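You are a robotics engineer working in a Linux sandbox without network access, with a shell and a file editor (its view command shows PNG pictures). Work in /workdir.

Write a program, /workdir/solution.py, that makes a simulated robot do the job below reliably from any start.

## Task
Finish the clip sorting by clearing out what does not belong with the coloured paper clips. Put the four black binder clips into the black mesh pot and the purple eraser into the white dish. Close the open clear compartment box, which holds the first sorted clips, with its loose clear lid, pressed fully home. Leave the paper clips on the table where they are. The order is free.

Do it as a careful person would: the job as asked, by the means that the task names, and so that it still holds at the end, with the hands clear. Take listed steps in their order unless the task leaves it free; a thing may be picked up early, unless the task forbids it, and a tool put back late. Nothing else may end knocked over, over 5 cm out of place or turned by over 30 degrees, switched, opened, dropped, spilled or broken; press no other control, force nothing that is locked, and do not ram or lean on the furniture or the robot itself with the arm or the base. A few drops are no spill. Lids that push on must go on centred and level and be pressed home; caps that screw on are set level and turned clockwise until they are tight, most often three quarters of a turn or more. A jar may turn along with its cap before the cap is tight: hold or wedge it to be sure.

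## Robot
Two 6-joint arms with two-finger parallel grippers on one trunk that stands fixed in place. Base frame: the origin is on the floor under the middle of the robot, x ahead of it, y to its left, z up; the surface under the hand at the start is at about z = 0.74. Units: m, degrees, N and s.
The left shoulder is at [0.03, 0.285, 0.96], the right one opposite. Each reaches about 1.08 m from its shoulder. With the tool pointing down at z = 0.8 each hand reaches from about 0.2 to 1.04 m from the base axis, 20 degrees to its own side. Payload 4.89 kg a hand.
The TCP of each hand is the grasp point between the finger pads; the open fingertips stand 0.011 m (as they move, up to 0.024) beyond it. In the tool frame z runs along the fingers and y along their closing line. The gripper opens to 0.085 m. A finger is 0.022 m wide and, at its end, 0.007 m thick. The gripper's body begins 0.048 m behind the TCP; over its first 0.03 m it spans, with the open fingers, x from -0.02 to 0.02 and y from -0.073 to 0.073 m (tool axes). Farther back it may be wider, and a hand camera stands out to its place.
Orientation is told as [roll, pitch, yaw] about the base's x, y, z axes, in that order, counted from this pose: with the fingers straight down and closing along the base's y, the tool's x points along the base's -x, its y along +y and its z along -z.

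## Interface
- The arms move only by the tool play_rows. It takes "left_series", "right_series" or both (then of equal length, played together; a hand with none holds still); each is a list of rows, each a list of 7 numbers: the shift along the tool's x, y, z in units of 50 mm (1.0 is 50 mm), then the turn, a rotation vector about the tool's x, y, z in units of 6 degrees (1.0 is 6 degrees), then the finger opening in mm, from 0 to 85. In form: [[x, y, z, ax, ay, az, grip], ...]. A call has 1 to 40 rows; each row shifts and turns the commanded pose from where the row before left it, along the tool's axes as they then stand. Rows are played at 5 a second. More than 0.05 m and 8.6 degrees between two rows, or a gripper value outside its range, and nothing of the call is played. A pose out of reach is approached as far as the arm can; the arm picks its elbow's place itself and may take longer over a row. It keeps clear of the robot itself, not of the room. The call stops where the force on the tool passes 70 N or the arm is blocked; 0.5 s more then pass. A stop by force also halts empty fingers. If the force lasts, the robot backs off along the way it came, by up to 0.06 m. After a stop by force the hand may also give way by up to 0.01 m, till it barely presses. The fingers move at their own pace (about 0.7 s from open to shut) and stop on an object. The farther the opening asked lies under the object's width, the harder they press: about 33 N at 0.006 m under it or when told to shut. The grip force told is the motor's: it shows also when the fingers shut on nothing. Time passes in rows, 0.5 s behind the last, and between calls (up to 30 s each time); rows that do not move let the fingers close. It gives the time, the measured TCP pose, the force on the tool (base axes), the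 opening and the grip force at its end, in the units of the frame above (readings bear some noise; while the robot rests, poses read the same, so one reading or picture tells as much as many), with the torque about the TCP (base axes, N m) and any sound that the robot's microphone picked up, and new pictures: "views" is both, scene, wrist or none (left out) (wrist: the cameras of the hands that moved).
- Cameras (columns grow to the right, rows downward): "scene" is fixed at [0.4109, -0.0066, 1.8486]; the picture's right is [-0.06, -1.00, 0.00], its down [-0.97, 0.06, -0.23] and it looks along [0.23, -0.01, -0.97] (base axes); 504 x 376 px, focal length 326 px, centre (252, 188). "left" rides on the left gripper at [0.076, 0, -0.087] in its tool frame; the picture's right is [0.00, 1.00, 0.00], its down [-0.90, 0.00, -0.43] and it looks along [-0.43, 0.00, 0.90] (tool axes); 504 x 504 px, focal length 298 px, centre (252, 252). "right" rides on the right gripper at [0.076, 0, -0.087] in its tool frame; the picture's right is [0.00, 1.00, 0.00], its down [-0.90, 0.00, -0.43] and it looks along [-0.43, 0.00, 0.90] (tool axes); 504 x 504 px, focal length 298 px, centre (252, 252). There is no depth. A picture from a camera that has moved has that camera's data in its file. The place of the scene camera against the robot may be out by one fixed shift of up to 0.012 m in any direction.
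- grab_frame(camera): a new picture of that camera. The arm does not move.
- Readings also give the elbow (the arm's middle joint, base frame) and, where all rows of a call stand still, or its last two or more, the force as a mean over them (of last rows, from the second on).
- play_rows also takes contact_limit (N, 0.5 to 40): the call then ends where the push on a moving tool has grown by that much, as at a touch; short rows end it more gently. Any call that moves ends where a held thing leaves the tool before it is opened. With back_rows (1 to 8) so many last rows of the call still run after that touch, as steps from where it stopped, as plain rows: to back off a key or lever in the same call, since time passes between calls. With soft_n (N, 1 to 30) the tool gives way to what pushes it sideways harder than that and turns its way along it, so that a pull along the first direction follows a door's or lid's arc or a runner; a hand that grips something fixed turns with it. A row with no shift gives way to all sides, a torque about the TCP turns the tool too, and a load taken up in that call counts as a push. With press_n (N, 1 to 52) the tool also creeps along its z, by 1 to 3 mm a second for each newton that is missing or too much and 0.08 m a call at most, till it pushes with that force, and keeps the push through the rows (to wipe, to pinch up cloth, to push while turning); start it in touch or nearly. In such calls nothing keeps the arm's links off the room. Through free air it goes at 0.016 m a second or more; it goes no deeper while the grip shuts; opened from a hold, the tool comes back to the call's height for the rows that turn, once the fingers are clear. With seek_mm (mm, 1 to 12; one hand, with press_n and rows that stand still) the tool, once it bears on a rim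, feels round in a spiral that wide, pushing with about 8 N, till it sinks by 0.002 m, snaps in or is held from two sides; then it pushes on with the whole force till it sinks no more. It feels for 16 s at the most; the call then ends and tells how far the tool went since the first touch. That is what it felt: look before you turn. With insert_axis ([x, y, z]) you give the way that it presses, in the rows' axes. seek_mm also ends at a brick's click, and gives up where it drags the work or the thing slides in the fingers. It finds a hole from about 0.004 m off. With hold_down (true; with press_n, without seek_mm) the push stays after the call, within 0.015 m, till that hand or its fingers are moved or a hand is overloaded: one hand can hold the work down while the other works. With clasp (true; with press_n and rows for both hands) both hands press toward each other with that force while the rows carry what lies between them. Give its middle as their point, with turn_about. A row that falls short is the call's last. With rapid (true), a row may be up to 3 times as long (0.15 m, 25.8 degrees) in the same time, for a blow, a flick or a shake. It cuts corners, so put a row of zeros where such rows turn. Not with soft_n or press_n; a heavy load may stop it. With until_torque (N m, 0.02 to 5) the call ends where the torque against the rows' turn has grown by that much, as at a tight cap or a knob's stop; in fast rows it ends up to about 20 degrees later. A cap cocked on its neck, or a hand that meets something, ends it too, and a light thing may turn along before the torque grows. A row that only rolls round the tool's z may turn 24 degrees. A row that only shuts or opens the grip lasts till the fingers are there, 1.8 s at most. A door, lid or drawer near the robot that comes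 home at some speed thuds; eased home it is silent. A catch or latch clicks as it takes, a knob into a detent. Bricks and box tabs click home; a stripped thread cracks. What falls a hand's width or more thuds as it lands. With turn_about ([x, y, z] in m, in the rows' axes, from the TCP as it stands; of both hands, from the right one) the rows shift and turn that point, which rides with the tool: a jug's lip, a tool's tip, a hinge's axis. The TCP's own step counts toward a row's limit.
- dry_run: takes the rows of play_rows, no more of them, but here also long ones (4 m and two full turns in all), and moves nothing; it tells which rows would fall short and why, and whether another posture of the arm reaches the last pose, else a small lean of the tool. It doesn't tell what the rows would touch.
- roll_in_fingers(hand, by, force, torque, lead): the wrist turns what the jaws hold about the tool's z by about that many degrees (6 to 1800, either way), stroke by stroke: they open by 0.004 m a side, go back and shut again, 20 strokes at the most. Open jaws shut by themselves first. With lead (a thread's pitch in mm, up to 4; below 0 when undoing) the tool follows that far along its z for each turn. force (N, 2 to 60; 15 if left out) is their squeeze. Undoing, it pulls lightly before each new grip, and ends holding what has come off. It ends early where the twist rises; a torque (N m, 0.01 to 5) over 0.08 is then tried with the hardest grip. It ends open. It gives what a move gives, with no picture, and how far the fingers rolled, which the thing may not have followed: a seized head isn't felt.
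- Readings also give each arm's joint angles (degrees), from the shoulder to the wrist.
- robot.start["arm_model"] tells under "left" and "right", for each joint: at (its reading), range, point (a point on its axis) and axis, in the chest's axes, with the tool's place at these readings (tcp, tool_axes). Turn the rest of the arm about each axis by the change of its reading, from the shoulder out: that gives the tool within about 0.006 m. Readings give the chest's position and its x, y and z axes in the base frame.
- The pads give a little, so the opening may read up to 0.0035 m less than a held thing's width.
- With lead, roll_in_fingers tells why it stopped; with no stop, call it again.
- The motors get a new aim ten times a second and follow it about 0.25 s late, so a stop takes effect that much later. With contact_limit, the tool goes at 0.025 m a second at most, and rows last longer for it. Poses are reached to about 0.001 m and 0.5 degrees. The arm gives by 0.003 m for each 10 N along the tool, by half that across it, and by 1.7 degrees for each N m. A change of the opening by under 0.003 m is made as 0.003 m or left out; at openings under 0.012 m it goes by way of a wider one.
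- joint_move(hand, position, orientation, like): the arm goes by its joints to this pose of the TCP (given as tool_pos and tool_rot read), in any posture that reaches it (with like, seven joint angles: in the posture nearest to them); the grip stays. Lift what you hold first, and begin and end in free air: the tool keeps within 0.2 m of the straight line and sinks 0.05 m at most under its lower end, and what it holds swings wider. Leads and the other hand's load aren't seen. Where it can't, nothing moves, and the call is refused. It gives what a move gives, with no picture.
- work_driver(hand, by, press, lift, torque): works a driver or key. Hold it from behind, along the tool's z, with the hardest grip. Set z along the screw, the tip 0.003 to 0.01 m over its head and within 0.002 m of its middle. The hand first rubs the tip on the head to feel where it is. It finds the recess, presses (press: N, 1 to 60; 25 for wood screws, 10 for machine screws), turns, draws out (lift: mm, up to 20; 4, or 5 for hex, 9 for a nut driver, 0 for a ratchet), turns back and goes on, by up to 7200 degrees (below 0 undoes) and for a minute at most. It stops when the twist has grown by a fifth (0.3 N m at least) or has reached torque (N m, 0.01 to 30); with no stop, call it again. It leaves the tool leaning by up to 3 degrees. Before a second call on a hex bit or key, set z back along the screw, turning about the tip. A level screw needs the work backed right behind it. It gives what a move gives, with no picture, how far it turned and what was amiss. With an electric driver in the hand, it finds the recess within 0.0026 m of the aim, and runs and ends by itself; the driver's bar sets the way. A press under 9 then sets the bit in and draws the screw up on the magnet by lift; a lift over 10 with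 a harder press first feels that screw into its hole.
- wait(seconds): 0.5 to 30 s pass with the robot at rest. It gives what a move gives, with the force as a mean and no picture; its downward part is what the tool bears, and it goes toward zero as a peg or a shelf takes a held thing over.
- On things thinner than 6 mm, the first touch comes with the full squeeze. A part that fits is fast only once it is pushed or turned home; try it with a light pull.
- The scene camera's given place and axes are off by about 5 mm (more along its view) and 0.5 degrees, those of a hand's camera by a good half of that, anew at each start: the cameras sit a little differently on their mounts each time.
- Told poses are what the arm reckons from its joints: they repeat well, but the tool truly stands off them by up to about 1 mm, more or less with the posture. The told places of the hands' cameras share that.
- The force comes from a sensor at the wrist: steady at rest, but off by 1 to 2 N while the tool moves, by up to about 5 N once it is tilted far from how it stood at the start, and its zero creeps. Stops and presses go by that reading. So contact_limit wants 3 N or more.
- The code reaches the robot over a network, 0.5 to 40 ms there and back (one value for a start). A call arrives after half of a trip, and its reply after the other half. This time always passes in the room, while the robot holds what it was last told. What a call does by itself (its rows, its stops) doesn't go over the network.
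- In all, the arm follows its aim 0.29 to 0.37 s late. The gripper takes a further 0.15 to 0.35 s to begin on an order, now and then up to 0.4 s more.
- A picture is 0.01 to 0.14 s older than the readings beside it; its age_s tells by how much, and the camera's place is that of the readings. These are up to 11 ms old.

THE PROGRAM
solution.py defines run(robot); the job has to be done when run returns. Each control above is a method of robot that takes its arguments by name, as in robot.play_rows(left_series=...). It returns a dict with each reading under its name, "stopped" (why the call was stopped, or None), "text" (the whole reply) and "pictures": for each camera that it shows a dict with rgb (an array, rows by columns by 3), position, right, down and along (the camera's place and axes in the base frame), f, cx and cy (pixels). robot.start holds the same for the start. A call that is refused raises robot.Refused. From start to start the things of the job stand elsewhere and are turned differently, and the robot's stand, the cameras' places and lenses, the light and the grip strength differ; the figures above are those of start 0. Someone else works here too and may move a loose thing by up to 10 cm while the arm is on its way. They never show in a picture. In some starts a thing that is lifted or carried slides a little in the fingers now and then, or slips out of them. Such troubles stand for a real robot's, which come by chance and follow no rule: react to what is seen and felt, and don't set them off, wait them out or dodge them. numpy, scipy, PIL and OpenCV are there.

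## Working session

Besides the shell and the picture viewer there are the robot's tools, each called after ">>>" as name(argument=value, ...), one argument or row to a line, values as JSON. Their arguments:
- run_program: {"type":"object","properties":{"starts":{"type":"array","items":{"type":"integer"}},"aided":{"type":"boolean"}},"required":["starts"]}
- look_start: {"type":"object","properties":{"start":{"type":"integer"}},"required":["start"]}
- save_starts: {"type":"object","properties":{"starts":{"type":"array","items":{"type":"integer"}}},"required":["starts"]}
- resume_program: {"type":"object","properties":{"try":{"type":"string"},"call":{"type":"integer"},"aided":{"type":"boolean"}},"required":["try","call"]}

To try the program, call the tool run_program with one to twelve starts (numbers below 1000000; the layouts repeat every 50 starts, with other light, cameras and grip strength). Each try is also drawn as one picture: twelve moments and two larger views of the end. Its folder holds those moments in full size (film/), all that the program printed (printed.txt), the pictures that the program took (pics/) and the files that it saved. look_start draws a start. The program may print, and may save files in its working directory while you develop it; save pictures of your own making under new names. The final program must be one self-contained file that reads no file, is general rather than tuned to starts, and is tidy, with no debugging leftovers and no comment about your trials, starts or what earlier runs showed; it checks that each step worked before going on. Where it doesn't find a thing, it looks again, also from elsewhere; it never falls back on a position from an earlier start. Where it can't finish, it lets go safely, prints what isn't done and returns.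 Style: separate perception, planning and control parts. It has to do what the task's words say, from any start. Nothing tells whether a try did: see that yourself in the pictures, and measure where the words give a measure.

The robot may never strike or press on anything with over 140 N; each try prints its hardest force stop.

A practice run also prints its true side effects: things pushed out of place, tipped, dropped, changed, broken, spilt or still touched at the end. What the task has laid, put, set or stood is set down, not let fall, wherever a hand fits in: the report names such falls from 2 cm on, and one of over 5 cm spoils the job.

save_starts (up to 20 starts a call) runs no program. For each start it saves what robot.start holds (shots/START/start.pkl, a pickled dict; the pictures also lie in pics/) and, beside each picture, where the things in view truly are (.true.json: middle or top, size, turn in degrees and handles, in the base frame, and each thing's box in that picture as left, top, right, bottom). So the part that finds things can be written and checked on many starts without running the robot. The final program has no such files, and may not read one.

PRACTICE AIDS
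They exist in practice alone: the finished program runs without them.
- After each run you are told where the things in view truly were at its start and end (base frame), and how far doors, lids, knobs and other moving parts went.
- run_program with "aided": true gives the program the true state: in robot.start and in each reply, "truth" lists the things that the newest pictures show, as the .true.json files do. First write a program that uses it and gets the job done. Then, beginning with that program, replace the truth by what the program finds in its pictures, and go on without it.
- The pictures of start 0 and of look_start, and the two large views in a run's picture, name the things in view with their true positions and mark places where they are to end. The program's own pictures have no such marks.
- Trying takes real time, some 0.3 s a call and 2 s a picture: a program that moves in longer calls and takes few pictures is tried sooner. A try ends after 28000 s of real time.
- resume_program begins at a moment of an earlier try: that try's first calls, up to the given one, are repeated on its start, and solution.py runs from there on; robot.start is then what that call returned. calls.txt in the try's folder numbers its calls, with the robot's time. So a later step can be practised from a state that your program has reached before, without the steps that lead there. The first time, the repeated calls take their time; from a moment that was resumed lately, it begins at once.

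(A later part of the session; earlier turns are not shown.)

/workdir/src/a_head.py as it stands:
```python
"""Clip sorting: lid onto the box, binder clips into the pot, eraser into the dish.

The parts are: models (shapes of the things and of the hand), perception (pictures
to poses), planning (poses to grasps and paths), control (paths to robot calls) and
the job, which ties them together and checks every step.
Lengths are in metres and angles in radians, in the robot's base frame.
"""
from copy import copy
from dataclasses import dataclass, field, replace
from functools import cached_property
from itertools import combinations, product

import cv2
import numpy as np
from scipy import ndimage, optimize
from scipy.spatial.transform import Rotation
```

```bash
cd /workdir; cat src/c2_fit.py src/c3_table.py
```

```text
EDGE_PROFILE = np.array([(-0.004, 0.25), (-0.002, 0.35), (-0.0007, 0.4), (0.0007, -0.4), (0.002, -0.35), (0.004, -0.25)])
LINE_PROFILE = np.array([(-0.0025, -0.4), (-0.0005, 0.25), (0, 0.5), (0.0005, 0.25), (0.0025, -0.4)])


def probes(cue, pose, camera, count=64):
    """Pixels across the cue's edges or lines, and the weights that make a contrast of what they show."""
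    uv = camera.project(pose.apply(cue.points))
    if cue.solid:
        starts = uv[cv2.convexHull(np.float32(uv), returnPoints=False)[:, 0]]
        steps = np.roll(starts, -1, axis=0) - starts
    else:
        starts, steps = uv[::2], uv[1::2] - uv[::2]
    lengths = np.hypot(*steps.T) + 1e-9
    ends = lengths.cumsum()
    travelled = (np.arange(count) + 0.5) * ends[-1] / count
    piece = np.searchsorted(ends, travelled)
    along = steps[piece] / lengths[piece, None]
    spots = starts[piece] + along * (travelled - ends[piece] + lengths[piece])[:, None]
    offsets, weights = (EDGE_PROFILE if cue.solid else LINE_PROFILE).T
    offsets = offsets * cue.coarseness * max(camera.scale(pose.apply(cue.points[0])), 1000)
    return spots + offsets[:, None, None] * along[:, ::-1] * [1, -1], weights


def agreement(shape, pose, views, shifts=np.zeros((1, 3)), enough=0.3):
    """How much of the shape's cues shows with enough contrast, for each of some small shifts of the pose."""
    contrast = seen = np.zeros(len(shifts))
    for view, cue in product(views, shape.cues):
        uv, weights = probes(cue, pose, view.camera)
        middle = pose.apply(cue.points).mean(0)
        uv = uv + (view.camera.project(middle + shifts) - view.camera.project(middle))[:, None, None]
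        clear = sample(view.clear, uv).min(1)
        shown = np.tanh(weights @ sample(getattr(view, cue.evidence), uv) / enough)
        contrast = contrast + cue.weight * (clear * shown).mean(1)
        seen = seen + cue.weight * clear.mean(1)
    return contrast / np.maximum(seen, 0.6 * sum(cue.weight for cue in shape.cues))


def refine(shape, pose, views, freedoms, stiffness=0.0, evaluations=150):
    """The best pose nearby. Each freedom is a typical shift and turn about the thing's origin."""
    def moved(amounts):
        step = amounts @ freedoms
        return Pose(pose.pos + step[:3], turn(step[3:]) @ pose.rot)

    def misfit(amounts):
        return stiffness * amounts @ amounts - agreement(shape, moved(amounts), views, enough=1.0)[0]

    simplex = np.vstack([np.zeros(len(freedoms)), np.eye(len(freedoms))])
    result = optimize.minimize(misfit, simplex[0], method="Nelder-Mead",
                               options=dict(initial_simplex=simplex, maxfev=evaluations, xatol=0.03, fatol=1e-3))
    return Thing(shape, moved(result.x), agreement(shape, moved(result.x), views)[0])


def sliding(shape, step):
    """The freedoms of a thing that lies on the table."""
    freedoms = np.diag([step, step, 0, 0, 0, step / np.linalg.norm(shape.points[:, :2], axis=1).max()])
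    return freedoms[[0, 1, 5] if len(shape.yaws) > 1 else [0, 1]]


def showing(views, shape, pose, count=3):
    """The views that show most of a thing at a pose, and largest."""
    shares = np.array([sample(view.clear, view.camera.project(pose.apply(shape.points))).mean() for view in views])
    worth = shares ** 3 * [view.camera.scale(pose.pos) for view in views]
    return [views[i] for i in np.argsort(-worth)[:count] if shares[i] > 0.2 and worth[i] > 0.3 * worth.max()]


def stencil(cue, pose):
    """What a cue looks like from straight above, as a filter for maps of the table."""
    overhead = Camera(Pose(100 * UP, np.array([[0.0, 1, 0], [1, 0, 0], [0, 0, -1]])), 100 / CELL, np.full(2, 40.0))
    uv, weights = probes(cue, pose, overhead, 256)
    uv = (uv + uv.mean(0)) / 2
    kernel = np.zeros((81, 81), np.float32)
    np.add.at(kernel, tuple(np.int32(uv.round()).T[::-1]), cue.weight * weights / 256)
    return blur(kernel, 0.7)


def likely_spots(shape, views, window, count):
    """The places in a window of the table where the shape's plan fits best, each with its turns, best first."""
    points, maps = MAP_POINTS[window], []
    for cue in shape.cues:
        heights = shape.lying((0, 0), 0).apply(cue.points)[:, 2]
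        level = points + UP * (0.3 * heights.min() + 0.7 * heights.max() - TABLE)
        seen = sum(view.from_above(view.clear, level) for view in views)
        maps.append(sum(view.from_above(view.clear * getattr(view, cue.evidence), level) for view in views)
                    / np.maximum(seen, 1))
    fits = np.array([sum(cv2.filter2D(image, -1, stencil(cue, shape.lying((0, 0), yaw)), borderType=cv2.BORDER_CONSTANT)
                         for cue, image in zip(shape.cues, maps)) for yaw in shape.yaws])
    best = fits.max(0)
    peaks = np.argwhere((best == cv2.dilate(best, disc(8))) & (best > 0.02))
    peaks = peaks[np.argsort(-best[tuple(peaks.T)])[:count]]
    return [(points[i, j, :2], shape.yaws[np.argsort(-fits[:, i, j])]) for i, j in peaks]


def best_at(shape, xy, yaws, views, rest=0):
    """The best fit of a shape about a spot."""
    views = showing(views, shape, shape.lying(xy, yaws[0]))
    shifts = cuboid(*[np.linspace(-0.009, 0.009, 13)] * 2, [0])
    rough = []
    for yaw in yaws:
        pose = shape.lying(xy, yaw, rest)
        scores = agreement(shape, pose, views, shifts)
        rough.append(Thing(shape, pose.shifted(shifts[scores.argmax()]), scores.max()))
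    rough.sort(key=lambda thing: -thing.score)
    if rough[0].score < 0.5 * shape.least_score:
        return rough[0]
    return max((refine(shape, thing.pose, views, sliding(shape, 0.001)) for thing in rough[:2]),
               key=lambda thing: thing.score)


def best_rest(shape, xy, yaws, views):
    """The best fit about a spot; the rarer ways of lying are tried where the usual one fits only in part."""
    best = best_at(shape, xy, yaws, views)
    if 0.6 * shape.least_score < best.score < 0.85:
        others = [best_at(shape, best.xy, yaws, views, rest) for rest in range(1, len(shape.rests))]
        best = max([best, *others], key=lambda thing: thing.score + 0.05 * (thing is best))
    return best


def search(shape, views, count, near=None, reach=0.14):
    """Things of a shape in the views, best first: anywhere, or about a place."""
    window = np.s_[:, :]
    if near is not None:
        first, last = np.int32((near - MAP_CORNER + [[-reach - 0.05], [reach + 0.05]]) / CELL).clip(0)
        window = np.s_[first[0]:last[0], first[1]:last[1]]
    found = [best_rest(shape, xy, yaws if shape.grips and shape is not LID else yaws[:6], views)
             for xy, yaws in likely_spots(shape, views, window, count)]
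    distinct = []
    for thing in sorted(found, key=lambda thing: -thing.score):
        if thing.score > shape.least_score and all(thing.distance(other) > 0.02 for other in distinct):
            distinct.append(thing)
    return distinct


def find_again(thing, views, others):
    """A known thing where it was, or else where it has been moved to; None if the views do not show it."""
    shape = thing.shape
    views = [view.without(*others) for view in views]
    there = showing(views, shape, thing.pose)
    stayed = max((refine(shape, thing.pose.shifted(shift), there, sliding(shape, 0.001))
                  for shift in best_shifts(thing, there, np.eye(3)[:2])), key=lambda fit: fit.score)
    if stayed.score > 0.8:
        return stayed
    moved = [fit for fit in search(shape, views, 4, near=thing.xy) if fit.score > stayed.score + 0.08]
    if moved:
        return moved[0]
    return stayed if stayed.score > shape.least_score - 0.15 else None


def best_shifts(thing, views, axes, reach=0.008):
    """No shift, and the one along the given axes that makes a thing fit best."""
    steps = np.linspace(-reach, reach, 17)
    shifts = np.array(list(product(steps, repeat=len(axes)))) @ axes
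    return [np.zeros(3), shifts[agreement(thing.shape, thing.pose, views, shifts).argmax()]]


def find_in_hand(load, view):
    """How a held thing sits in the fingers now: it can slide along the pads and turn between them."""
    x, y, z = view.tool.rot.T
    held = Thing(load.shape, view.tool @ load.pose)
    none = np.zeros(3)
    freedoms = np.array([[*(0.002 * x), *none], [*(0.001 * y), *none], [*(0.0007 * z), *none],
                         [*none, *(0.02 * y)], [*none, *(0.01 * z)]])
    fits = [refine(held.shape, held.pose.shifted(shift), [view], freedoms, stiffness=0.002, evaluations=250)
            for shift in best_shifts(held, [view], x[None], reach=0.012)]
    best = max(fits, key=lambda fit: fit.score)
    return Thing(load.shape, view.tool.inverse() @ best.pose, best.score)




ROOM_CELL = 5 * CELL
TALLEST = 0.44                              # nothing on the table is taken to be taller


@dataclass
class TableMap:
    """What a survey tells of the table, on a grid of ROOM_CELL."""
    room: np.ndarray            # in three dimensions: signed distance to space that is not known to be free
    bare: np.ndarray            # distance to the nearest thing on the table, or to its edge

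    @staticmethod
    def cells(points):
        """Grid coordinates of points, one array for each axis."""
        return np.moveaxis((points - [*MAP_CORNER, TABLE][:points.shape[-1]]) / ROOM_CELL, -1, 0)

    def bare_around(self, points):
        return ndimage.map_coordinates(self.bare, self.cells(points[..., :2]), order=1)

    def room_around(self, points):
        return ndimage.map_coordinates(self.room, self.cells(points), order=1, mode="nearest")


def map_table(surveys):
    """Maps the table from each camera's views.

    Where two views agree on the grain, they see the table's top, and both lines of sight to it are free.
    So is the robot's own place in front of the table. Small gaps in between are taken for low things.
    """
    points = MAP_POINTS[::5, ::5]
    tops = np.full(points.shape[:2], np.inf)
    top_seen, plain, sightings = np.zeros((3, *tops.shape))
    shares = np.linspace(0, 1, 80)[:, None, None]
    for views in surveys:
        grains = [view.grain(1.0) for view in views]
        agreed = np.zeros((len(views), *tops.shape), bool)
        for i, j in combinations(range(len(views)), 2):
            if np.linalg.norm(views[i].camera.pose.pos - views[j].camera.pose.pos) > 0.1:
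                agreed[[i, j]] |= ndimage.binary_opening(likeness(grains[i], grains[j], 7)[::5, ::5] > 0.5, iterations=2)
        for view, (_, seen), sure in zip(views, grains, agreed):
            rays = (points[sure] * (1 - shares) + view.camera.pose.pos * shares).reshape(-1, 3)
            np.minimum.at(tops, tuple(np.int32(TableMap.cells(rays[:, :2]).round())), rays[:, 2] - TABLE)
            marks = np.maximum.reduce([view.colourless, view.white, view.purple, view.light_lines])
            plain += (seen * (cv2.dilate(view.from_above(marks), disc(2)) < 0.6))[::5, ::5]
            sightings += seen[::5, ::5]
            top_seen += sure
    top_seen = ndimage.binary_fill_holes(ndimage.binary_closing(top_seen > 0, iterations=2))
    bare = ndimage.distance_transform_edt(top_seen & (plain > 0.5 * sightings)) * ROOM_CELL
    front = np.median(top_seen.argmax(0)[top_seen.any(0)]) if top_seen.any() else 0
    tops[:int(front) + 6] = 0
    tops = ndimage.grey_dilation(ndimage.grey_opening(tops.clip(0, TALLEST), footprint=disc(6)), footprint=disc(2))
    taken = np.arange(0, TALLEST + 0.2, ROOM_CELL) < np.where(tops > 0.06, tops, 0)[..., None]
    room = ndimage.distance_transform_edt(~taken) - ndimage.distance_transform_edt(taken)
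    return TableMap(room * ROOM_CELL, bare)
```

```bash
cd /workdir; cat src/d_plan.py
```

```text
# ====================================================================== planning

ROLL_LIMIT = np.radians(171)
LOW_CLUTTER = 0.03              # height left free for things that are not tracked
RELAY_COST = 3.0                # what a second grasp is worth, against crowded or stretched poses
GRASP_SLACK = 0.016             # how much wider than a thing the fingers come down
POT_DIP = 0.024                 # how far the fingertips fit into the pot
HOVER = 0.045                   # height of the last look before a grasp or a release


class Arm:
    """Closed-form kinematics of one arm with its elbow up, measured from the robot's own model."""

    def __init__(self, model, chest):
        point, axis = np.array(model["point"]) + chest, np.array(model["axis"])
        normal, hinge = axis[1], axis[5]
        centre = point[5] + hinge * (hinge @ (point[6] - point[5]))
        self.base = np.array([*point[0, :2], point[1, 2]])
        self.side = np.sign(self.base[1])
        self.upper = np.linalg.norm(np.cross(point[3] - point[1], normal))
        self.fore = np.linalg.norm(np.cross(point[4] - point[3], normal))
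        self.offset = normal @ (centre - point[0])
        self.wrist = abs(hinge @ (centre - point[4]))
        self.tool = np.linalg.norm(model["tcp"] + chest - centre)

    def _wrist_axes(self, pos, axis):
        centre = pos - self.tool * axis
        x, y = (centre - self.base)[:, :2].T
        heading = np.arctan2(y, x) - np.arcsin(np.clip(self.offset / np.hypot(x, y), -1, 1))
        normal = yawed(heading)[:, :, 1]
        return centre, normal, unit(np.cross(axis, normal))

    def roll(self, pos, rot):
        """Angle of the last joint."""
        hinge = self._wrist_axes(pos, rot[:, :, 2])[2]
        return np.arctan2((hinge * rot[:, :, 1]).sum(1), -(hinge * rot[:, :, 0]).sum(1))

    def rotation(self, pos, axis, roll):
        """The tool's axes, given its pointing direction and the angle of the last joint."""
        hinge = self._wrist_axes(pos, axis)[2]
        x = -np.cos(roll)[:, None] * hinge - np.sin(roll)[:, None] * np.cross(axis, hinge)
        return np.stack([x, np.cross(axis, x), axis], axis=2)

    def links(self, pos, rot):
        """The elbow's bend (0 where out of reach) and balls that cover forearm and wrist."""
        centre, normal, hinge = self._wrist_axes(pos, rot[:, :, 2])
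        inner = centre - self.wrist * hinge
        outer = inner - self.offset * normal
        span = np.linalg.norm(outer - self.base, axis=1, keepdims=True)
        line = (outer - self.base) / span
        cosine = (span[:, 0] ** 2 - self.upper ** 2 - self.fore ** 2) / (2 * self.upper * self.fore)
        along = (span ** 2 + self.upper ** 2 - self.fore ** 2) / (2 * span)
        rise = np.sqrt(np.maximum(self.upper ** 2 - along ** 2, 0))
        elbow = self.base + along * line + rise * np.cross(line, normal)
        forearm = [elbow + share * (outer - elbow) for share in (0.25, 0.5, 0.75)]
        balls = np.stack(forearm + [outer + 0.01 * self.side * normal, inner, centre], axis=1)
        return np.arccos(np.clip(cosine, -1, 1)), np.dstack([balls, np.full(balls.shape[:2], 0.05)])


@dataclass
class Space:
    """What is known of the room: the map of the table and the things on it."""
    table: TableMap
    things: list

    def without(self, *things):
        return Space(self.table, [thing for thing in self.things if thing not in things])

    def all(self, shape):
        return [thing for thing in self.things if thing.shape is shape]

    def one(self, shape):
        return next(iter(self.all(shape)), None)

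    def gap(self, balls):
        """Least distance from each set of balls to the things."""
        posts = np.array([post for thing in self.things for post in thing.posts()])
        if not len(posts):
            return np.ones(len(balls))
        aside = np.linalg.norm(balls[..., None, :2] - posts[:, :2], axis=-1) - posts[:, 2]
        above = balls[..., None, 2] - posts[:, 3]
        distance = np.hypot(aside.clip(0), above.clip(0)) + np.maximum(aside, above).clip(None, 0)
        return (distance - balls[..., None, 3]).min((-1, -2))


def carried(balls, pos, rot):
    """Balls given in the tool frame, at each of the poses."""
    centres = np.einsum("nij,kj->nki", rot, balls[:, :3]) + pos[:, None]
    return np.dstack([centres, np.broadcast_to(balls[:, 3], centres.shape[:2])])


def shortfall(value, wanted, scale):
    return (np.maximum(wanted - value, 0) / scale) ** 2


def pose_cost(arm, space, pos, rot, fingers, finger_room=0.005):
    """How unwelcome each tool pose is: infinite where the arm cannot take it or would hit something.

    fingers are the balls that cover the fingers and their load; they want finger_room around them.
    """
    cost = np.full(len(pos), np.inf)
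    bend, links = arm.links(pos, rot)
    some = (bend > np.radians(9)) & (abs(arm.roll(pos, rot)) < ROLL_LIMIT)
    if some.any():
        opening = 2 * (fingers[0, 1] - fingers[0, 3])
        rest = np.concatenate([carried(hand_balls(opening), pos[some], rot[some]), links[some]], axis=1)
        finger_gap, rest_gap = space.gap(carried(fingers, pos[some], rot[some])), space.gap(rest)
        height = (rest[..., 2] - rest[..., 3]).min(1) - TABLE
        room = (space.table.room_around(rest[..., :3]) - rest[..., 3]).min(1)
        total = (shortfall(bend[some], np.radians(30), np.radians(15))
                 + shortfall(finger_gap, finger_room, 0.6 * finger_room) + shortfall(rest_gap, 0.025, 0.01)
                 + shortfall(height, LOW_CLUTTER, 0.006) + shortfall(room, 0.045, 0.018))
        cost[some] = np.where((finger_gap > -0.002) & (rest_gap > 0.004) & (height > 0.015), total, np.inf)
    return cost


def stay_cost(arm, space, pos, rot, opening, hover=HOVER):
    """The cost of coming down to each pose from the look above it."""
    return np.maximum(*(pose_cost(arm, space, pos + rise * UP, rot, finger_balls(opening)) for rise in (0, hover)))


def upright(yaw):
    """The tool pointing down; at yaw 0 the camera is on the robot's side."""
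    return yawed(yaw) @ np.diag([-1.0, 1.0, -1.0])


def leaning(yaws, leans, tips=(0.0,)):
    """Tool axes for all mixes of yaw, lean about the closing line, and tipping of that line."""
    yaw, lean, tip = np.array(list(product(yaws, leans, tips))).T
    return upright(yaw) @ turn(np.outer(tip, [1, 0, 0])) @ turn(np.outer(lean, [0, 1, 0])), lean, tip


@dataclass
class Grasp:
    arm: Arm
    pose: Pose
    width: float
    cost: float
    load: Thing                 # the thing, with its pose in the tool frame

    @property
    def opening(self):
        return min(self.width + GRASP_SLACK, FULL_OPENING)

    @property
    def load_balls(self):
        return np.column_stack([self.load.points, np.zeros(len(self.load.points))])


def grasps(arm, space, thing, leans, tips, tip_gap):
    """All ways for an arm to pinch a thing, with the fingertips tip_gap above its underside."""
    floor, top = thing.points[:, 2].min(), thing.points[:, 2].max()
    pad = cuboid(np.linspace(-0.01, 0.01, 9), [0], np.linspace(-0.03, 0, 16))
    found = []
    for grip in thing.shape.grips:
        point, axis = thing.pose.apply(grip.point), thing.pose.rot @ grip.axis
        if abs(axis[2]) > 0.3:
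            continue
        yaw = np.arctan2(-axis[0], axis[1])
        rot, lean, tip = leaning([yaw, yaw + np.pi], leans, tips)
        balls = carried(finger_balls(grip.width), np.zeros((len(rot), 3)), rot)
        height = max(floor + tip_gap, point[2] - 0.008) - (balls[..., 2] - balls[..., 3]).min(1)
        pads = np.einsum("nij,kj->nki", rot, pad + [0, 0, tip_reach(grip.width)])
        touching = 1e-6 + (pads[..., 2] + height[:, None] < min(top, 2 * point[2] - floor))
        patch = (pads * touching[..., None]).sum(1) / touching.sum(1)[:, None]
        pos = np.column_stack([point[:2] - patch[:, :2], height])
        opening = min(grip.width + GRASP_SLACK, FULL_OPENING)
        cost = (stay_cost(arm, space.without(thing), pos, rot, opening) + grip.cost
                + (lean / np.radians(30)) ** 2 + (tip * grip.width / 0.003) ** 2)
        for i in np.flatnonzero(np.isfinite(cost)):
            pose = Pose(pos[i], rot[i])
            found.append(Grasp(arm, pose, grip.width, cost[i], Thing(thing.shape, pose.inverse() @ thing.pose)))
    return found


def cheapest(pos, rot, cost):
    best = np.argmin(cost)
    return Pose(pos[best], rot[best]), cost[best]


ALL_YAWS = np.radians(np.arange(0, 360, 7.5))


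def into_pot(space, grasp, rots=None):
    """The tool upright with the load in the pot's mouth, as deep as the fingers fit, and its cost."""
    outline = np.vstack([grasp.load_balls, finger_balls(grasp.width + 0.005)])
    shifts = cuboid(np.arange(-0.03, 0.03, 0.001), np.arange(-0.015, 0.015, 0.001), [0])
    spread = (np.linalg.norm(outline[:, :2] - shifts[:, None, :2], axis=2) + outline[:, 3]).max(1)
    rot = upright(ALL_YAWS) if rots is None else rots
    height = POT_HEIGHT - POT_DIP + tip_reach(grasp.width)
    pos = space.one(POT).pose.pos + height * UP - rot @ shifts[spread.argmin()]
    cost = stay_cost(grasp.arm, space.without(*space.things), pos, rot, grasp.width, hover=0.06)
    return cheapest(pos, rot, cost + shortfall(POT_INNER_RADIUS - spread.min(), 0.002, 0.002)
                    + roll_change(grasp, pos, rot))


def roll_change(grasp, pos, rot):
    """A slight preference for turning the wrist little on the way."""
    before = grasp.arm.roll(grasp.pose.pos[None], grasp.pose.rot[None])
    return 0.05 * abs(grasp.arm.roll(pos, rot) - before)


def set_down(grasp, rot, xy, floor):
    """Tool places that put the middle of the load over xy with its lowest point on the floor."""
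    points = np.einsum("nij,kj->nki", rot, grasp.load.points)
    middle = (points.min(1) + points.max(1)) / 2
    return np.column_stack([xy - middle[:, :2], floor - points[..., 2].min(1)])


def into_dish(space, grasp, rots=None):
    """The tool's pose with the load about level just over the dish's floor, clear of its rim, and its cost."""
    dish = space.one(DISH)
    rot = leaning(ALL_YAWS, np.radians(np.arange(-60, 21, 5)))[0] if rots is None else rots
    slope = np.arcsin(abs((rot @ grasp.load.pose.rot)[:, 2, 0]).clip(0, 1))
    level = slope <= max(np.radians(25), slope.min())
    rot, slope = rot[level], slope[level]
    pos = set_down(grasp, rot, dish.xy, TABLE + DISH_FLOOR)
    hand = carried(np.vstack([finger_balls(grasp.width + 0.006), hand_balls(grasp.width + 0.006)]), pos, rot)
    off_rim = abs(np.linalg.norm(hand[..., :2] - dish.xy, axis=2) - DISH_RADIUS)
    lowest = TABLE + DISH_HEIGHT + np.sqrt(((hand[..., 3] + 0.003) ** 2 - off_rim ** 2).clip(0))
    rise = np.where(off_rim < hand[..., 3] + 0.003, lowest - hand[..., 2], 0).max(1).clip(0.004)
    pos += np.outer(rise, UP)
    cost = (stay_cost(grasp.arm, space.without(dish), pos, rot, grasp.width) + (rise / 0.008) ** 2
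            + (slope / np.radians(12)) ** 2 + roll_change(grasp, pos, rot))
    return cheapest(pos, rot, cost if grasp.width < DISH_RADIUS else cost + np.inf)


def onto_box(space, grasp, rots=None):
    """The tool's pose with the lid home on the box, turned as little as need be, and its cost."""
    box = space.one(BOX)
    homes = [box.pose @ Pose(LID_HOME * UP, yawed(yaw)) @ grasp.load.pose.inverse() for yaw in (0, np.pi)]
    pos, rot = np.array([home.pos for home in homes]), np.array([home.rot for home in homes])
    before = grasp.pose.rot if rots is None else rots[0]
    turning = [2 * angle_between(before, home.rot) for home in homes]
    return cheapest(pos, rot, stay_cost(grasp.arm, space.without(box), pos, rot, grasp.opening) + turning)


def onto_table(space, grasp, spot):
    """The tool's pose with the load lying at a spot, best pointing ahead, and its cost."""
    rot = yawed(ALL_YAWS) @ grasp.pose.rot
    pos = set_down(grasp, rot, spot, TABLE)
    across = abs((rot @ grasp.load.pose.rot)[:, 1, 0])
    return cheapest(pos, rot, stay_cost(grasp.arm, space, pos, rot, grasp.opening) + roll_change(grasp, pos, rot)
                    + 0.5 * across)


def free_spot(arms, space, near):
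    """A bare place on the table that all the arms reach with ease, as close to a point as may be."""
    pos = MAP_POINTS[::10, ::10].reshape(-1, 3) + 0.025 * UP
    bare = space.table.bare_around(pos)
    pos = pos[bare > 0.03]
    if not len(pos):
        return None
    bare = np.minimum(bare[bare > 0.03], space.gap(np.column_stack([pos - 0.025 * UP, 0 * pos[:, 0]])[:, None]))
    cost = shortfall(bare, 0.07, 0.012) + 4 * np.linalg.norm(pos[:, :2] - near, axis=1)
    for arm in arms:
        cost += stay_cost(arm, space, pos, upright(np.zeros(len(pos))), FULL_OPENING)
    return pos[cost.argmin(), :2] if np.isfinite(cost.min()) else None


@dataclass
class Plan:
    grasp: Grasp = None
    cost: float = np.inf
    relay_spot: np.ndarray = None       # where the thing is set down for a new grasp, if it has to be


def best_plan(options, deliver):
    best = Plan()
    for grasp in sorted(options, key=lambda grasp: grasp.cost):
        if grasp.cost >= best.cost:
            break
        best = min(best, Plan(grasp, grasp.cost + deliver(grasp)[1]), key=lambda plan: plan.cost)
    return best


def plan_transfer(arms, space, thing, deliver, may_relay=True):
    """The best way to take a thing to its goal: with one grasp, or with two by way of a free spot."""
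    if thing.shape is LID:
        leans, tips, tip_gap, may_relay = [0.0], [0.0], 0.001, False
    else:
        leans, tips, tip_gap = np.radians(np.arange(-45, 46, 5)), np.radians([-10, 0, 10]), 0.003
    options = [grasp for arm in arms for grasp in grasps(arm, space, thing, leans, tips, tip_gap)]
    space = space.without(thing)
    direct = best_plan(options, lambda grasp: deliver(space, grasp))
    spot = free_spot(arms, space, thing.xy) if may_relay and direct.cost > RELAY_COST else None
    if spot is None:
        return direct
    first = best_plan(options, lambda grasp: onto_table(space, grasp, spot))
    if first.cost + RELAY_COST >= direct.cost:
        return direct
    laid = Thing(thing.shape, onto_table(space, first.grasp, spot)[0] @ first.grasp.load.pose)
    total = first.cost + RELAY_COST + plan_transfer(arms, space, laid, deliver, may_relay=False).cost
    return Plan(first.grasp, total, spot) if total < direct.cost else direct


def between(arm, start, goal, shares):
    """Places and axes on the way between two poses. The wrist rolls the way that stays within its range."""
    pos, rot = np.array([start.pos, goal.pos]), np.array([start.rot, goal.rot])
    mix = np.column_stack([1 - shares, shares])
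    return mix @ pos, arm.rotation(mix @ pos, unit(mix @ rot[:, :, 2]), mix @ arm.roll(pos, rot))


def path_cost(arm, space, keys, fingers, loaded):
    """Short paths are preferred, well clear of the pot; loads are carried low, over bare table."""
    shares = np.linspace(0.1, 1, 10)
    pos, rot = map(np.concatenate, zip(*(between(arm, a, b, shares) for a, b in zip(keys, keys[1:]))))
    crowding = pose_cost(arm, space, pos, rot, fingers, finger_room=0.018).clip(0, 1000)
    rate = np.full(len(pos), 3.0)
    for pot in space.all(POT):
        rate += 20 * (np.linalg.norm(pos[:, :2] - pot.xy, axis=1) < 0.2) * (pos[:, 2] < TABLE + POT_HEIGHT + 0.035)
    if loaded:
        rate += 20 * shortfall(space.table.bare_around(pos), 0.04, 0.04) + 15 * (pos[:, 2] - TABLE)
    steps = np.diff(pos, axis=0, prepend=keys[0].pos[None]) * [1, 1, 0.3]
    return crowding.max() + crowding.mean() + rate @ np.linalg.norm(steps, axis=1)


def plan_path(arm, space, start, goal, opening, grasp=None):
    """Poses that lead to a goal: straight, or by two points between which the wrist turns."""
    fingers = np.vstack([finger_balls(opening)] + ([grasp.load_balls] if grasp else []))
    line = (goal.pos - start.pos) * [1, 1, 0]
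    aside = np.cross(UP, line) / (np.linalg.norm(line) + 0.01)
    inward = unit((arm.base * [1, 0, 0] - start.pos - line / 2) * [1, 1, 0])
    detours = [k * aside for k in (0, -0.08, 0.08, -0.16, 0.16)] + [0.1 * inward, 0.2 * inward]
    ends = np.array([start.pos, goal.pos])
    rots = np.array([start.rot, goal.rot])
    rolls = arm.roll(ends, rots)
    paths = [[start, goal]]
    for height, inset, detour in product((0.0, 0.1, 0.15, 0.24, 0.34), (0, 0.3), detours):
        vias = ends + np.outer([inset, -inset], line) + detour
        vias[:, 2] = max(TABLE + height, ends[:, 2].min())
        paths.append([start, *map(Pose, vias, arm.rotation(vias, rots[:, :, 2], rolls)), goal])
    return min(paths, key=lambda keys: path_cost(arm, space, keys, fingers, grasp is not None))[1:]


def timed(arm, start, goal, longest_shift, widest_turn):
    """Poses, one for each row, that ease from start to goal."""
    rot = between(arm, start, goal, np.linspace(0, 1, 13))[1]
    swing = 12 * max(angle_between(a, b) for a, b in zip(rot, rot[1:]))
    count = int(np.ceil(1.5 * max(np.linalg.norm(goal.pos - start.pos) / longest_shift, swing / widest_turn, 1e-3)))
    time = np.arange(1, count + 1) / count
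    return [Pose(*pose) for pose in zip(*between(arm, start, goal, time ** 2 * (3 - 2 * time)))]


def overview(x, y, height, yaw=0.0, lean=0.0):
    return Pose(np.array([x, y, TABLE + height]), upright(np.radians(yaw)) @ turn([0, np.radians(lean), 0]))


def survey_poses(side, round_):
    """Poses from which one hand sees its half of the table from all sides; they differ from round to round."""
    ahead, inward = [(0, 0), (0.03, 0.06), (-0.04, 0.03)][round_ % 3]
    return [overview(0.40, 0.36 * side, 0.48), overview(0.56, 0.32 * side, 0.48)] + [
        overview(x + ahead, (y - inward) * side, height, yaw * side, lean)
        for x, y, height, yaw, lean in [(0.62, 0.13, 0.34, 0, 0), (0.79, 0.11, 0.34, 0, 0), (0.84, 0.11, 0.34, 0, -15),
                                        (0.72, 0.11, 0.36, 90, 0), (0.54, 0.14, 0.24, -80, 0), (0.43, 0.16, 0.34, 0, 0)]]


def parked(side):
    return overview(0.34, 0.42 * side, 0.46)
```

```bash
cd /workdir; cat src/e_control.py src/f_job.py dev/trace.py dev/simplan.py | head -520
```

```text
# ======================================================================= control

ROW_TIME, ROW_SHIFT, ROW_TURN, MOST_ROWS = 0.2, 0.05, np.radians(6), 40
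FREE_SPEED, CARRY_SPEED, NEAR_SPEED = 0.22, 0.14, 0.06
TURN_SPEED = np.radians(38)


class Setback(Exception):
    """A step did not work out; the job has to look again and try anew."""


class Hand:
    """One arm with its gripper and its camera."""

    def __init__(self, robot, name):
        self.robot, self.name = robot, name
        self.arm = Arm(robot.start["arm_model"][name], np.array(robot.start["chest position"]))
        self.reading = robot.start
        self.opening = FULL_OPENING         # as asked
        self.grasp = None                   # while it holds something
        self.mount_error = np.zeros(6)

    def read(self, quantity):
        return np.array(self.reading[f"{self.name}_{quantity}"], float)

    @property
    def pose(self):
        rot = Rotation.from_euler("xyz", self.read("tool_rot"), degrees=True).as_matrix()
        return Pose(self.read("tool_pos"), rot @ upright(0.0))

    @property
    def width(self):
        return float(self.read("gripper_width"))

    def look(self):
        picture = self.robot.grab_frame(camera=self.name)["pictures"][self.name]
        return View(picture, self.pose, self.width).corrected(self.mount_error)

    def _play(self, steps, **options):
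        """Plays steps given in the tool's own frame, and tells whether they all ran."""
        rows = [[*(step.pos / ROW_SHIFT).tolist(), *(Rotation.from_matrix(step.rot).as_rotvec() / ROW_TURN).tolist(),
                 1000 * float(self.opening)] for step in steps]
        for first in range(0, len(rows), MOST_ROWS):
            self.reading = self.robot.play_rows(**{f"{self.name}_series": rows[first:first + MOST_ROWS]}, **options)
            if self.grasp and self.width < self.grasp.width - 0.005:
                raise Setback(f"the {self.grasp.load.shape.name} slipped from the fingers")
            if self.reading["stopped"]:
                return False
        return True

    def _steps(self, goals, speed):
        poses = [self.pose]
        for goal in goals:
            poses += timed(self.arm, poses[-1], goal, speed * ROW_TIME, TURN_SPEED * ROW_TIME)
        return [before.inverse() @ after for before, after in zip(poses, poses[1:])]

    def move(self, *goals, speed=NEAR_SPEED, tolerance=0.0015):
        """Goes through the poses and makes sure that it has come to the last."""
        for _ in range(3):
            if not self._play(self._steps(goals, speed)):
                raise Setback(f"the {self.name} arm was stopped: {self.reading['stopped']}")
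            miss = np.linalg.norm(self.pose.pos - goals[-1].pos) + 0.1 * angle_between(self.pose.rot, goals[-1].rot)
            if miss < tolerance:
                return
            if miss > 0.03:
                break
            goals, speed = goals[-1:], NEAR_SPEED
        if miss > tolerance + 0.004:
            raise Setback(f"the {self.name} arm fell short of its pose")

    def feel(self, goal, force=4.0, speed=0.025):
        """Creeps toward a pose, and tells whether it touched something on the way."""
        return not self._play(self._steps([goal], speed), contact_limit=force)

    def press(self, force):
        """Pushes along the fingers, and tells whether a snap was heard."""
        self._play([STILL] * 6, press_n=force)
        return any(line.startswith("heard") and "snap" in line for line in self.reading["text"].splitlines())

    def set_opening(self, opening):
        self.opening = np.clip(opening, 0, FULL_OPENING)
        self._play([STILL] * 2)

    def close_on(self, grasp):
        """Shuts the fingers, and tells whether they stopped at the width of the thing."""
        self.set_opening(grasp.width - 0.009)
        if abs(self.width - grasp.width) < 0.0035:
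            self.grasp = grasp
        return self.grasp is not None

    def let_go(self, spread):
        self.grasp = None
        self.set_opening(self.width + spread)


# =========================================================================== job

MOST_STEPS, MOST_SETBACKS = 30, 5


class Job:
    """Looks, takes the next step that is open, and looks again after every setback."""

    def __init__(self, robot):
        self.robot = robot
        self.hands = [Hand(robot, "left"), Hand(robot, "right")]
        self.space = None
        self.surveys = 0
        self.lookalikes = []            # what resembles a clip but is none
        self.lid_home = self.eraser_in_dish = False
        self.clips_in_pot = 0
        self.setbacks = {LID: 0, CLIP: 0, ERASER: 0}

    # ------------------------------------------------------------------ looking

    def survey(self):
        """Both hands look the table over, and all that is known of it is worked out anew."""
        surveys = []
        for hand in self.hands:
            self.use(hand)
            first, *others = survey_poses(hand.arm.side, self.surveys)
            self.withdraw(hand, first)
            views = [hand.look()]
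            for pose in others:
                hand.move(pose, speed=FREE_SPEED, tolerance=0.01)
                views.append(hand.look())
            if not self.surveys:
                hand.mount_error = mount_error(views[2:])
            surveys.append([view.corrected(hand.mount_error) for view in views])
        self.surveys += 1
        self.space = Space(map_table(surveys), [])
        self.take_stock([view for views in surveys for view in views])

    def take_stock(self, views):
        things = self.space.things

        def within_reach(found):
            return [thing for thing in found if self.space.table.room_around(thing.pose.pos[None] + 0.1 * UP) > -0.02
                    and any(np.linalg.norm(thing.xy - hand.arm.base[:2]) < 1.14 for hand in self.hands)]

        for shape, count in ((POT, 4), (DISH, 4), (BOX, 8)):
            things += within_reach(search(shape, views, count))[:1]
        self.eraser_in_dish = self.lies_in_dish(views)
        if not self.eraser_in_dish:
            things += within_reach(search(ERASER, views, 4))[:1]
        if not self.lid_home:
            things += within_reach(search(LID, views, 12))[:1]
        views = [view.without(*self.space.all(POT), *self.space.all(DISH), *self.space.all(ERASER)) for view in views]
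        clips = [clip for clip in within_reach(search(CLIP, views, 14))
                 if not any(clip.distance(other) < 0.015 and clip.score < other.score + 0.12 for other in self.lookalikes)]
        if self.surveys == 1:
            clips, self.lookalikes = clips[:CLIP_COUNT], clips[CLIP_COUNT:]
        things += clips[:CLIP_COUNT]

    def lies_in_dish(self, views):
        dish = self.space.one(DISH)
        return dish is not None and best_at(ERASER_ON_WHITE, dish.xy, ERASER.yaws, views).score > 0.6

    def confirm(self, hand, thing):
        """Looks at a thing from close by, and from higher up if it is not there. Tells whether it has moved."""
        before = thing.pose
        view = self.look(hand)
        seen = self.sighting(hand, thing, view)
        if seen is None:
            self.travel(hand, hand.pose.raised(0.15), tolerance=0.05)
            seen = self.sighting(hand, thing, self.look(hand))
            if seen is None:
                self.space.things.remove(thing)
                raise Setback(f"the {thing.shape.name} is not where it was")
        thing.pose = seen.pose
        return np.linalg.norm(thing.pose.apply(thing.shape.points) - before.apply(thing.shape.points), axis=1).max() > 0.008

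    def look(self, hand):
        """Takes a picture, and from it how the load sits in the fingers."""
        view = hand.look()
        if hand.grasp:
            behind = self.space.all(BOX) if hand.grasp.load.shape is LID else []
            load = find_in_hand(hand.grasp.load, view.without(*behind))
            if load.score > 0.45:
                hand.grasp.load = load
        return view

    def sighting(self, hand, thing, view):
        others = [other for other in self.space.things if other is not thing and other.shape in (CLIP, ERASER, POT)]
        if hand.grasp:
            others.append(Thing(hand.grasp.load.shape, view.tool @ hand.grasp.load.pose))
        return find_again(thing, [view], others)

    # ------------------------------------------------------------------- moving

    def use(self, hand):
        """Gets the other arm out of the way."""
        for other in self.hands:
            if other is not hand:
                self.withdraw(other, parked(other.arm.side))

    def withdraw(self, hand, goal):
        """Takes an empty hand to a pose high over the table."""
        if np.linalg.norm(hand.pose.pos - goal.pos) < 0.02:
            return
        hand.opening = FULL_OPENING
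        if self.space:
            self.travel(hand, goal, tolerance=0.01)
        else:
            hand.move(hand.pose.raised(goal.pos[2] - hand.pose.pos[2]), goal, speed=FREE_SPEED, tolerance=0.01)

    def travel(self, hand, goal, tolerance=0.0015):
        path = plan_path(hand.arm, self.space, hand.pose, goal, max(hand.opening, hand.width), hand.grasp)
        hand.move(*path, speed=CARRY_SPEED if hand.grasp else FREE_SPEED, tolerance=tolerance)

    def pick(self, thing, deliver):
        """Takes a thing off the table. Returns the hand, and the spot where it has to be handed over, if any."""
        for _ in range(4):
            plan = plan_transfer([hand.arm for hand in self.hands], self.space, thing, deliver)
            if plan.grasp is None:
                raise Setback(f"the {thing.shape.name} cannot be reached")
            grasp = plan.grasp
            hand = next(hand for hand in self.hands if hand.arm is grasp.arm)
            self.use(hand)
            hand.opening = FULL_OPENING
            self.travel(hand, grasp.pose.raised(HOVER))
            if not self.confirm(hand, thing):
                break
        else:
            raise Setback(f"the {thing.shape.name} does not stay in one place")
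        grasp.pose = thing.pose @ grasp.load.pose.inverse()
        hand.opening = grasp.opening
        hand.move(grasp.pose.raised(0.026), tolerance=0.001)
        self.descend(hand, grasp)
        grasp.pose = hand.pose
        grasp.load.pose = grasp.pose.inverse() @ thing.pose
        if not hand.close_on(grasp):
            raise Setback(f"the fingers missed the {thing.shape.name}")
        self.space.things.remove(thing)
        hand.move(grasp.pose.raised(HOVER), tolerance=0.004)
        self.look(hand)
        return hand, plan.relay_spot

    def descend(self, hand, grasp):
        """Brings the open fingers down beside a thing. For the flat lid, the table is felt for."""
        growth = tip_reach(grasp.width) - tip_reach(grasp.opening)
        flat = grasp.load.shape is LID and grasp.pose.apply(grasp.load.points)[:, 2].min() < TABLE + 0.002
        touched = hand.feel(grasp.pose.raised(-growth - 0.004) if flat else grasp.pose, speed=0.015)
        if touched and hand.pose.pos[2] > grasp.pose.pos[2] + (0.001 if flat else 0.003):
            raise Setback(f"a finger met something beside the {grasp.load.shape.name}")
        if touched:
            hand.move(hand.pose.raised(growth + 0.0012), tolerance=0.001)

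    def bring(self, hand, target, deliver, hover):
        """Carries the load over its target until a look shows both as planned. Returns the pose to go down to."""
        rots = None
        for _ in range(5):
            goal, cost = deliver(self.space, hand.grasp, rots)
            if not np.isfinite(cost):
                raise Setback(f"the {target.shape.name} cannot be reached")
            self.travel(hand, goal.raised(hover))
            rots = None if self.confirm(hand, target) else goal.rot[None]
            if rots is not None:
                return deliver(self.space, hand.grasp, rots)[0]
        raise Setback(f"the {target.shape.name} does not stay in one place")

    def lay_down(self, hand, spot):
        """Sets the load down on the table."""
        grasp = hand.grasp
        goal, cost = onto_table(self.space, grasp, spot)
        if np.isfinite(cost):
            self.travel(hand, goal.raised(HOVER))
        hand.feel(hand.pose.raised(TABLE - 0.004 - hand.pose.apply(grasp.load.points)[:, 2].min()))
        pose = hand.pose @ grasp.load.pose
        hand.let_go(GRASP_SLACK - 0.004)
        hand.move(hand.pose.raised(HOVER), tolerance=0.004)
        rest = np.argmax([abs(pose.rot[2] @ rest[2]) for rest in grasp.load.shape.rests])
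        yaw = np.arctan2(*(pose.rot @ grasp.load.shape.rests[rest][0])[1::-1])
        self.space.things.append(Thing(grasp.load.shape, grasp.load.shape.lying(pose.pos[:2], yaw, rest)))

    # -------------------------------------------------------------------- steps

    def close_box(self, lid):
        box = self.space.one(BOX)
        hand, _ = self.pick(lid, onto_box)
        for _ in range(4):
            goal = self.bring(hand, box, onto_box, 0.028)
            hand.move(goal.raised(0.012), tolerance=0.0006)
            hand.feel(goal.raised(-0.003), speed=0.01)
            self.lid_home = hand.press(22)
            if self.lid_home:
                break
            hand.move(goal.raised(0.028))
        else:
            raise Setback("the lid does not snap on")
        hand.let_go(GRASP_SLACK)
        hand.move(goal.raised(HOVER))

    def clip_into_pot(self, clip):
        pot = self.space.one(POT)
        hand, spot = self.pick(clip, into_pot)
        if spot is not None:
            return self.lay_down(hand, spot)
        for _ in range(3):
            hover = POT_DIP + 0.02 + hand.grasp.load.points[:, 2].max() - tip_reach(hand.grasp.width)
            goal = self.bring(hand, pot, into_pot, hover)
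            hand.move(goal.raised(hover), tolerance=0.001)
            touched = hand.feel(goal, force=3)
            if not touched or hand.pose.pos[2] < goal.pos[2] + 0.008:
                break
            hand.move(goal.raised(hover))
        else:
            raise Setback("the binder clip does not go into the pot's mouth")
        hand.let_go(0.005)
        hand.move(goal.raised(hover))
        self.clips_in_pot += 1

    def eraser_into_dish(self, eraser):
        dish = self.space.one(DISH)
        hand, spot = self.pick(eraser, into_dish)
        if spot is not None:
            return self.lay_down(hand, spot)
        goal = self.bring(hand, dish, into_dish, HOVER)
        hand.move(goal.raised(0.026), tolerance=0.001)
        hand.feel(goal, force=3, speed=0.015)
        hand.let_go(0.006)
        hand.move(goal.raised(HOVER))
        hand.set_opening(FULL_OPENING)
        self.eraser_in_dish = self.lies_in_dish([hand.look()])
        if not self.eraser_in_dish:
            raise Setback("the eraser is not seen in the dish")

    def next_step(self):
        """The next thing to move and the step that does it. The lid goes first, so nothing can fall into the box."""
        for shape, target, step in ((LID, BOX, self.close_box), (CLIP, POT, self.clip_into_pot),
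                                    (ERASER, DISH, self.eraser_into_dish)):
            if self.space.all(shape) and self.space.all(target) and self.setbacks[shape] < MOST_SETBACKS:
                return min(self.space.all(shape), key=self.space.one(target).distance), step
        return None, None

    def recover(self):
        """Frees the hands after a setback: what is still held is set down."""
        for hand in self.hands:
            if hand.grasp and hand.width > hand.grasp.width - 0.005:
                self.lay_down(hand, free_spot([hand.arm], self.space, hand.pose.pos[:2]))
            hand.grasp = None
            if hand.pose.pos[2] < TABLE + 0.06:
                hand.let_go(0.008)
                hand.move(hand.pose.raised(HOVER), tolerance=0.01)

    def left_to_do(self):
        missing = len(self.space.all(CLIP)) or CLIP_COUNT - self.clips_in_pot
        return [text for text, undone in (("the box is not closed", not self.lid_home),
                                          (f"{missing} binder clip(s) are not known to be in the pot", missing > 0),
                                          ("the eraser is not in the dish", not self.eraser_in_dish)) if undone]

    def run(self):
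        self.survey()
        fruitless = 0
        for _ in range(MOST_STEPS):
            thing, step = self.next_step()
            if step is None:
                if fruitless >= (3 if self.left_to_do() else 1):
                    break
                self.survey()
                fruitless += 1
                continue
            fruitless = 0
            try:
                step(thing)
            except Setback as setback:
                print(f"Trying again: {setback}.")
                self.setbacks[thing.shape] += 1
                self.recover()
                self.survey()
        for hand in self.hands:
            self.withdraw(hand, parked(hand.arm.side))
        print("Not done: " + "; ".join(self.left_to_do()) + "." if self.left_to_do() else "The job is done.")


def run(robot):
    Job(robot).run()


# ---- development trace (not part of the final program)
import time as _time, pickle as _pickle
_log=open('log.txt','w') if False else None
def _L(*a):
    global _log
    if _log is None: _log=open('log.txt','w')
    print(*a,file=_log,flush=True)
def _P(p): return f"{p.pos.round(4).tolist()} {Rotation.from_matrix(p.rot).as_euler('ZYX',degrees=True).round(1).tolist()}"
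def _T(t): return 'None' if t is None else f"{t.shape.name} {t.score:.2f} {_P(t.pose)}"
class _Spy:
    def __init__(s,robot): s.r=robot;s.start=robot.start;s.Refused=robot.Refused;s.n=0
    def play_rows(s,**k):
        r=s.r.play_rows(**k);s.n+=1;n='left' if 'left_series' in k else 'right'
        ex=[l for l in r['text'].split('\n') if 'heard' in l]
        _L(f"  #{s.n} t{r['time_s']} {n[0]} rows{len(k[n+'_series'])} { {a:b for a,b in k.items() if 'series' not in a} or ''} {r[n+'_tool_pos']} {r[n+'_tool_rot']} w{r[n+'_gripper_width']} F{r[n+'_contact_force']} M{r[n+'_moment']} {(r['stopped'] or '')[:90]} {ex or ''}")
        return r
    def grab_frame(s,**k):
        r=s.r.grab_frame(**k);s.n+=1;_L(f"  #{s.n} pic {k['camera']}")
        for t in r.get('truth',[]):
            if t['name'] in('binder clip','eraser','box lid','compartment box','pen pot','weighing dish') and _near(t,r['pictures'][k['camera']]): _L('      truth',t['name'],t['centre'],t.get('yaw'),t.get('tilt'))
        return r
def _near(t,p): return np.linalg.norm(np.array(t['centre'])-p['position'])<0.24
def _wrap(name,show):
    f=globals()[name]
    def g(*a,**k):
        t=_time.process_time();r=f(*a,**k);_L(name,show(r,*a),'%.1fs'%(_time.process_time()-t));return r
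    globals()[name]=g
_wrap('mount_error',lambda r,*a:r.round(4).tolist())
_wrap('find_again',lambda r,t,*a:_T(r)+(' moved %s'%((r.pose.pos-t.pose.pos)*1000).round(1) if r else ''))
_wrap('find_in_hand',lambda r,l,v:_T(Thing(r.shape,v.tool@r.pose,r.score))+' slid %s %s'%(((r.pose.pos-l.pose.pos)*1000).round(1),np.degrees(Rotation.from_matrix(r.pose.rot@l.pose.rot.T).as_rotvec()).round(1)))
_wrap('plan_transfer',lambda r,arms,sp,t,*a:_T(t)+' -> '+('None' if r.grasp is None else f"side {r.grasp.arm.side} w{r.grasp.width} c{r.grasp.cost:.1f}/{r.cost:.1f} axis{r.grasp.pose.rot[:,2].round(2)} relay {r.relay_spot}"))
_wrap('plan_path',lambda r,*a:[p.pos.round(2).tolist() for p in r])
_ts=Job.take_stock
def _ts2(s,v):
    t=_time.process_time();_ts(s,v);_L('STOCK %.0fs'%(_time.process_time()-t),*['\n    '+_T(t) for t in s.space.things],'\n    alike',[(t.xy.round(2).tolist(),round(t.score,2)) for t in s.lookalikes],'in dish',s.eraser_in_dish)
    if s.surveys==1:_pickle.dump((s.space.table.room.astype(np.float16),s.space.table.bare,[h.mount_error for h in s.hands]),open('map.pkl','wb'))
Job.take_stock=_ts2
_rec=Job.recover
def _rec2(s):
    import sys;_L('SETBACK',sys.exc_info()[1]);_rec(s)
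Job.recover=_rec2
_run=run
def run(robot): _run(_Spy(robot))
import sys,time; sys.path.insert(0,'dev')
from common import *
exec(open('src/a_head.py').read()+open('src/b_models.py').read()+open('src/d_plan.py').read())
def quad(a,b,c,d):
    a,b,c,d=map(np.array,(a,b,c,d));u=np.linspace(0,1,45)[:,None,None];v=np.linspace(0,1,45)[None,:,None]
    return ((a*(1-u)+b*u)*(1-v)+(d*(1-u)+c*u)*v).reshape(-1,3)
from scipy.spatial import cKDTree
WALL=cKDTree(np.vstack([quad((0.73,0.405,0.74),(0.96,0.365,0.74),(0.966,0.40,1.16),(0.738,0.44,1.16)),quad((0.959,0.34,0.74),(1.287,0.265,0.74),(1.29,0.30,1.155),(0.966,0.375,1.155)),quad((0.83,-0.518,0.74),(1.24,-0.518,0.74),(1.24,-0.515,1.13),(0.83,-0.515,1.13)),quad((0.83,-0.518,0.74),(0.83,-0.76,0.74),(0.83,-0.76,1.13),(0.83,-0.515,1.13))]))
def wall_gap(arm,pos,rot,off,opening=0.085):
    b=np.concatenate([arm.links(pos,rot)[1],carried(hand_balls(opening),pos,rot),carried(finger_balls(opening),pos,rot)],1)
    return (WALL.query(b[...,:3]-off)[0]-b[...,3]).min()
def thing_of(t):
    c=np.array(t['centre']);y=np.radians(t.get('yaw',0));n=t['name']
    if n=='binder clip':
        y+=np.pi/2;return Thing(CLIP,CLIP.lying(c[:2]-0.016*np.array([np.cos(y),np.sin(y)]),y))
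    sh={'eraser':ERASER,'pen pot':POT,'weighing dish':DISH,'compartment box':BOX,'box lid':LID}.get(n)
    if sh is BOX: c=c+0.003*np.array([np.cos(y),np.sin(y),0])
    return Thing(sh,sh.lying(c[:2],y)) if sh else None
def lean_of(R): return np.degrees(np.arccos(np.clip(-R[2,2],-1,1)))*(1 if R[2,0]<=0 else -1)
if __name__=='__main__':
  rng=np.random.default_rng(int(sys.argv[2]) if len(sys.argv)>2 else 0);jit=float(sys.argv[1])
  for s in range(30):
    d=start(s);off=offset(s)
    arms=[Arm(d['arm_model'][k],np.array(d['chest position'])) for k in('left','right')]
    things=[x for x in map(thing_of,truth(s)) if x and x.shape is not LID]
    if jit:
        for t in things:
            if t.shape in (CLIP,ERASER) or t.shape is CLIP: pass
    sp=Space(things,None,arms)
    if len(sys.argv)>3: sp.outreach=lambda b:(0.07-(WALL.query(b[...,:3]-off,distance_upper_bound=0.13)[0]-b[...,3]).min(-1)).clip(0)*2.5
    pot=[t for t in things if t.shape is POT][0];dish=[t for t in things if t.shape is DISH][0]
    out=[];t0=time.time()
    for th in sorted([t for t in things if t.shape is CLIP],key=lambda t:t.xy[1])+[t for t in things if t.shape is ERASER]:
        if jit: th.pose=th.shape.lying(th.xy,rng.uniform(0,6.3))
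        deliver=(lambda g:into_pot(sp,g,pot)) if th.shape is CLIP else (lambda g:into_dish(sp,g,dish))
        spot=np.array([0.66,0.06])+off[:2];txt=''
        for k in range(2):
            r=plan_transfer(arms,sp,th,deliver,spot if k==0 else None)
            if r is None: txt+=' NONE';break
            g,direct=r
            rel,c=deliver(g) if direct else onto_table(sp,g,spot)
            wg=min(wall_gap(g.arm,np.array([p.pos,p.pos+HOVER*UP,p.pos+0.1*UP]),np.array([p.rot]*3),off) for p in(g.pose,rel))
            txt+=f" {'L' if g.arm.side>0 else 'R'}{lean_of(g.pose.rot):.0f}/{g.width*1000:.0f} c{g.cost:.1f}+{c:.1f}"+(f'({lean_of(rel.rot):.0f})' if th.shape is ERASER else '')+(f' W{wg*1000:.0f}' if wg<0.06 else '')
            if direct:break
            th.pose=rel@g.load.pose;txt+=' >'
        out.append(txt);things.remove(th)
    print(s,'|'.join(out),'%.1fs'%(time.time()-t0))
```

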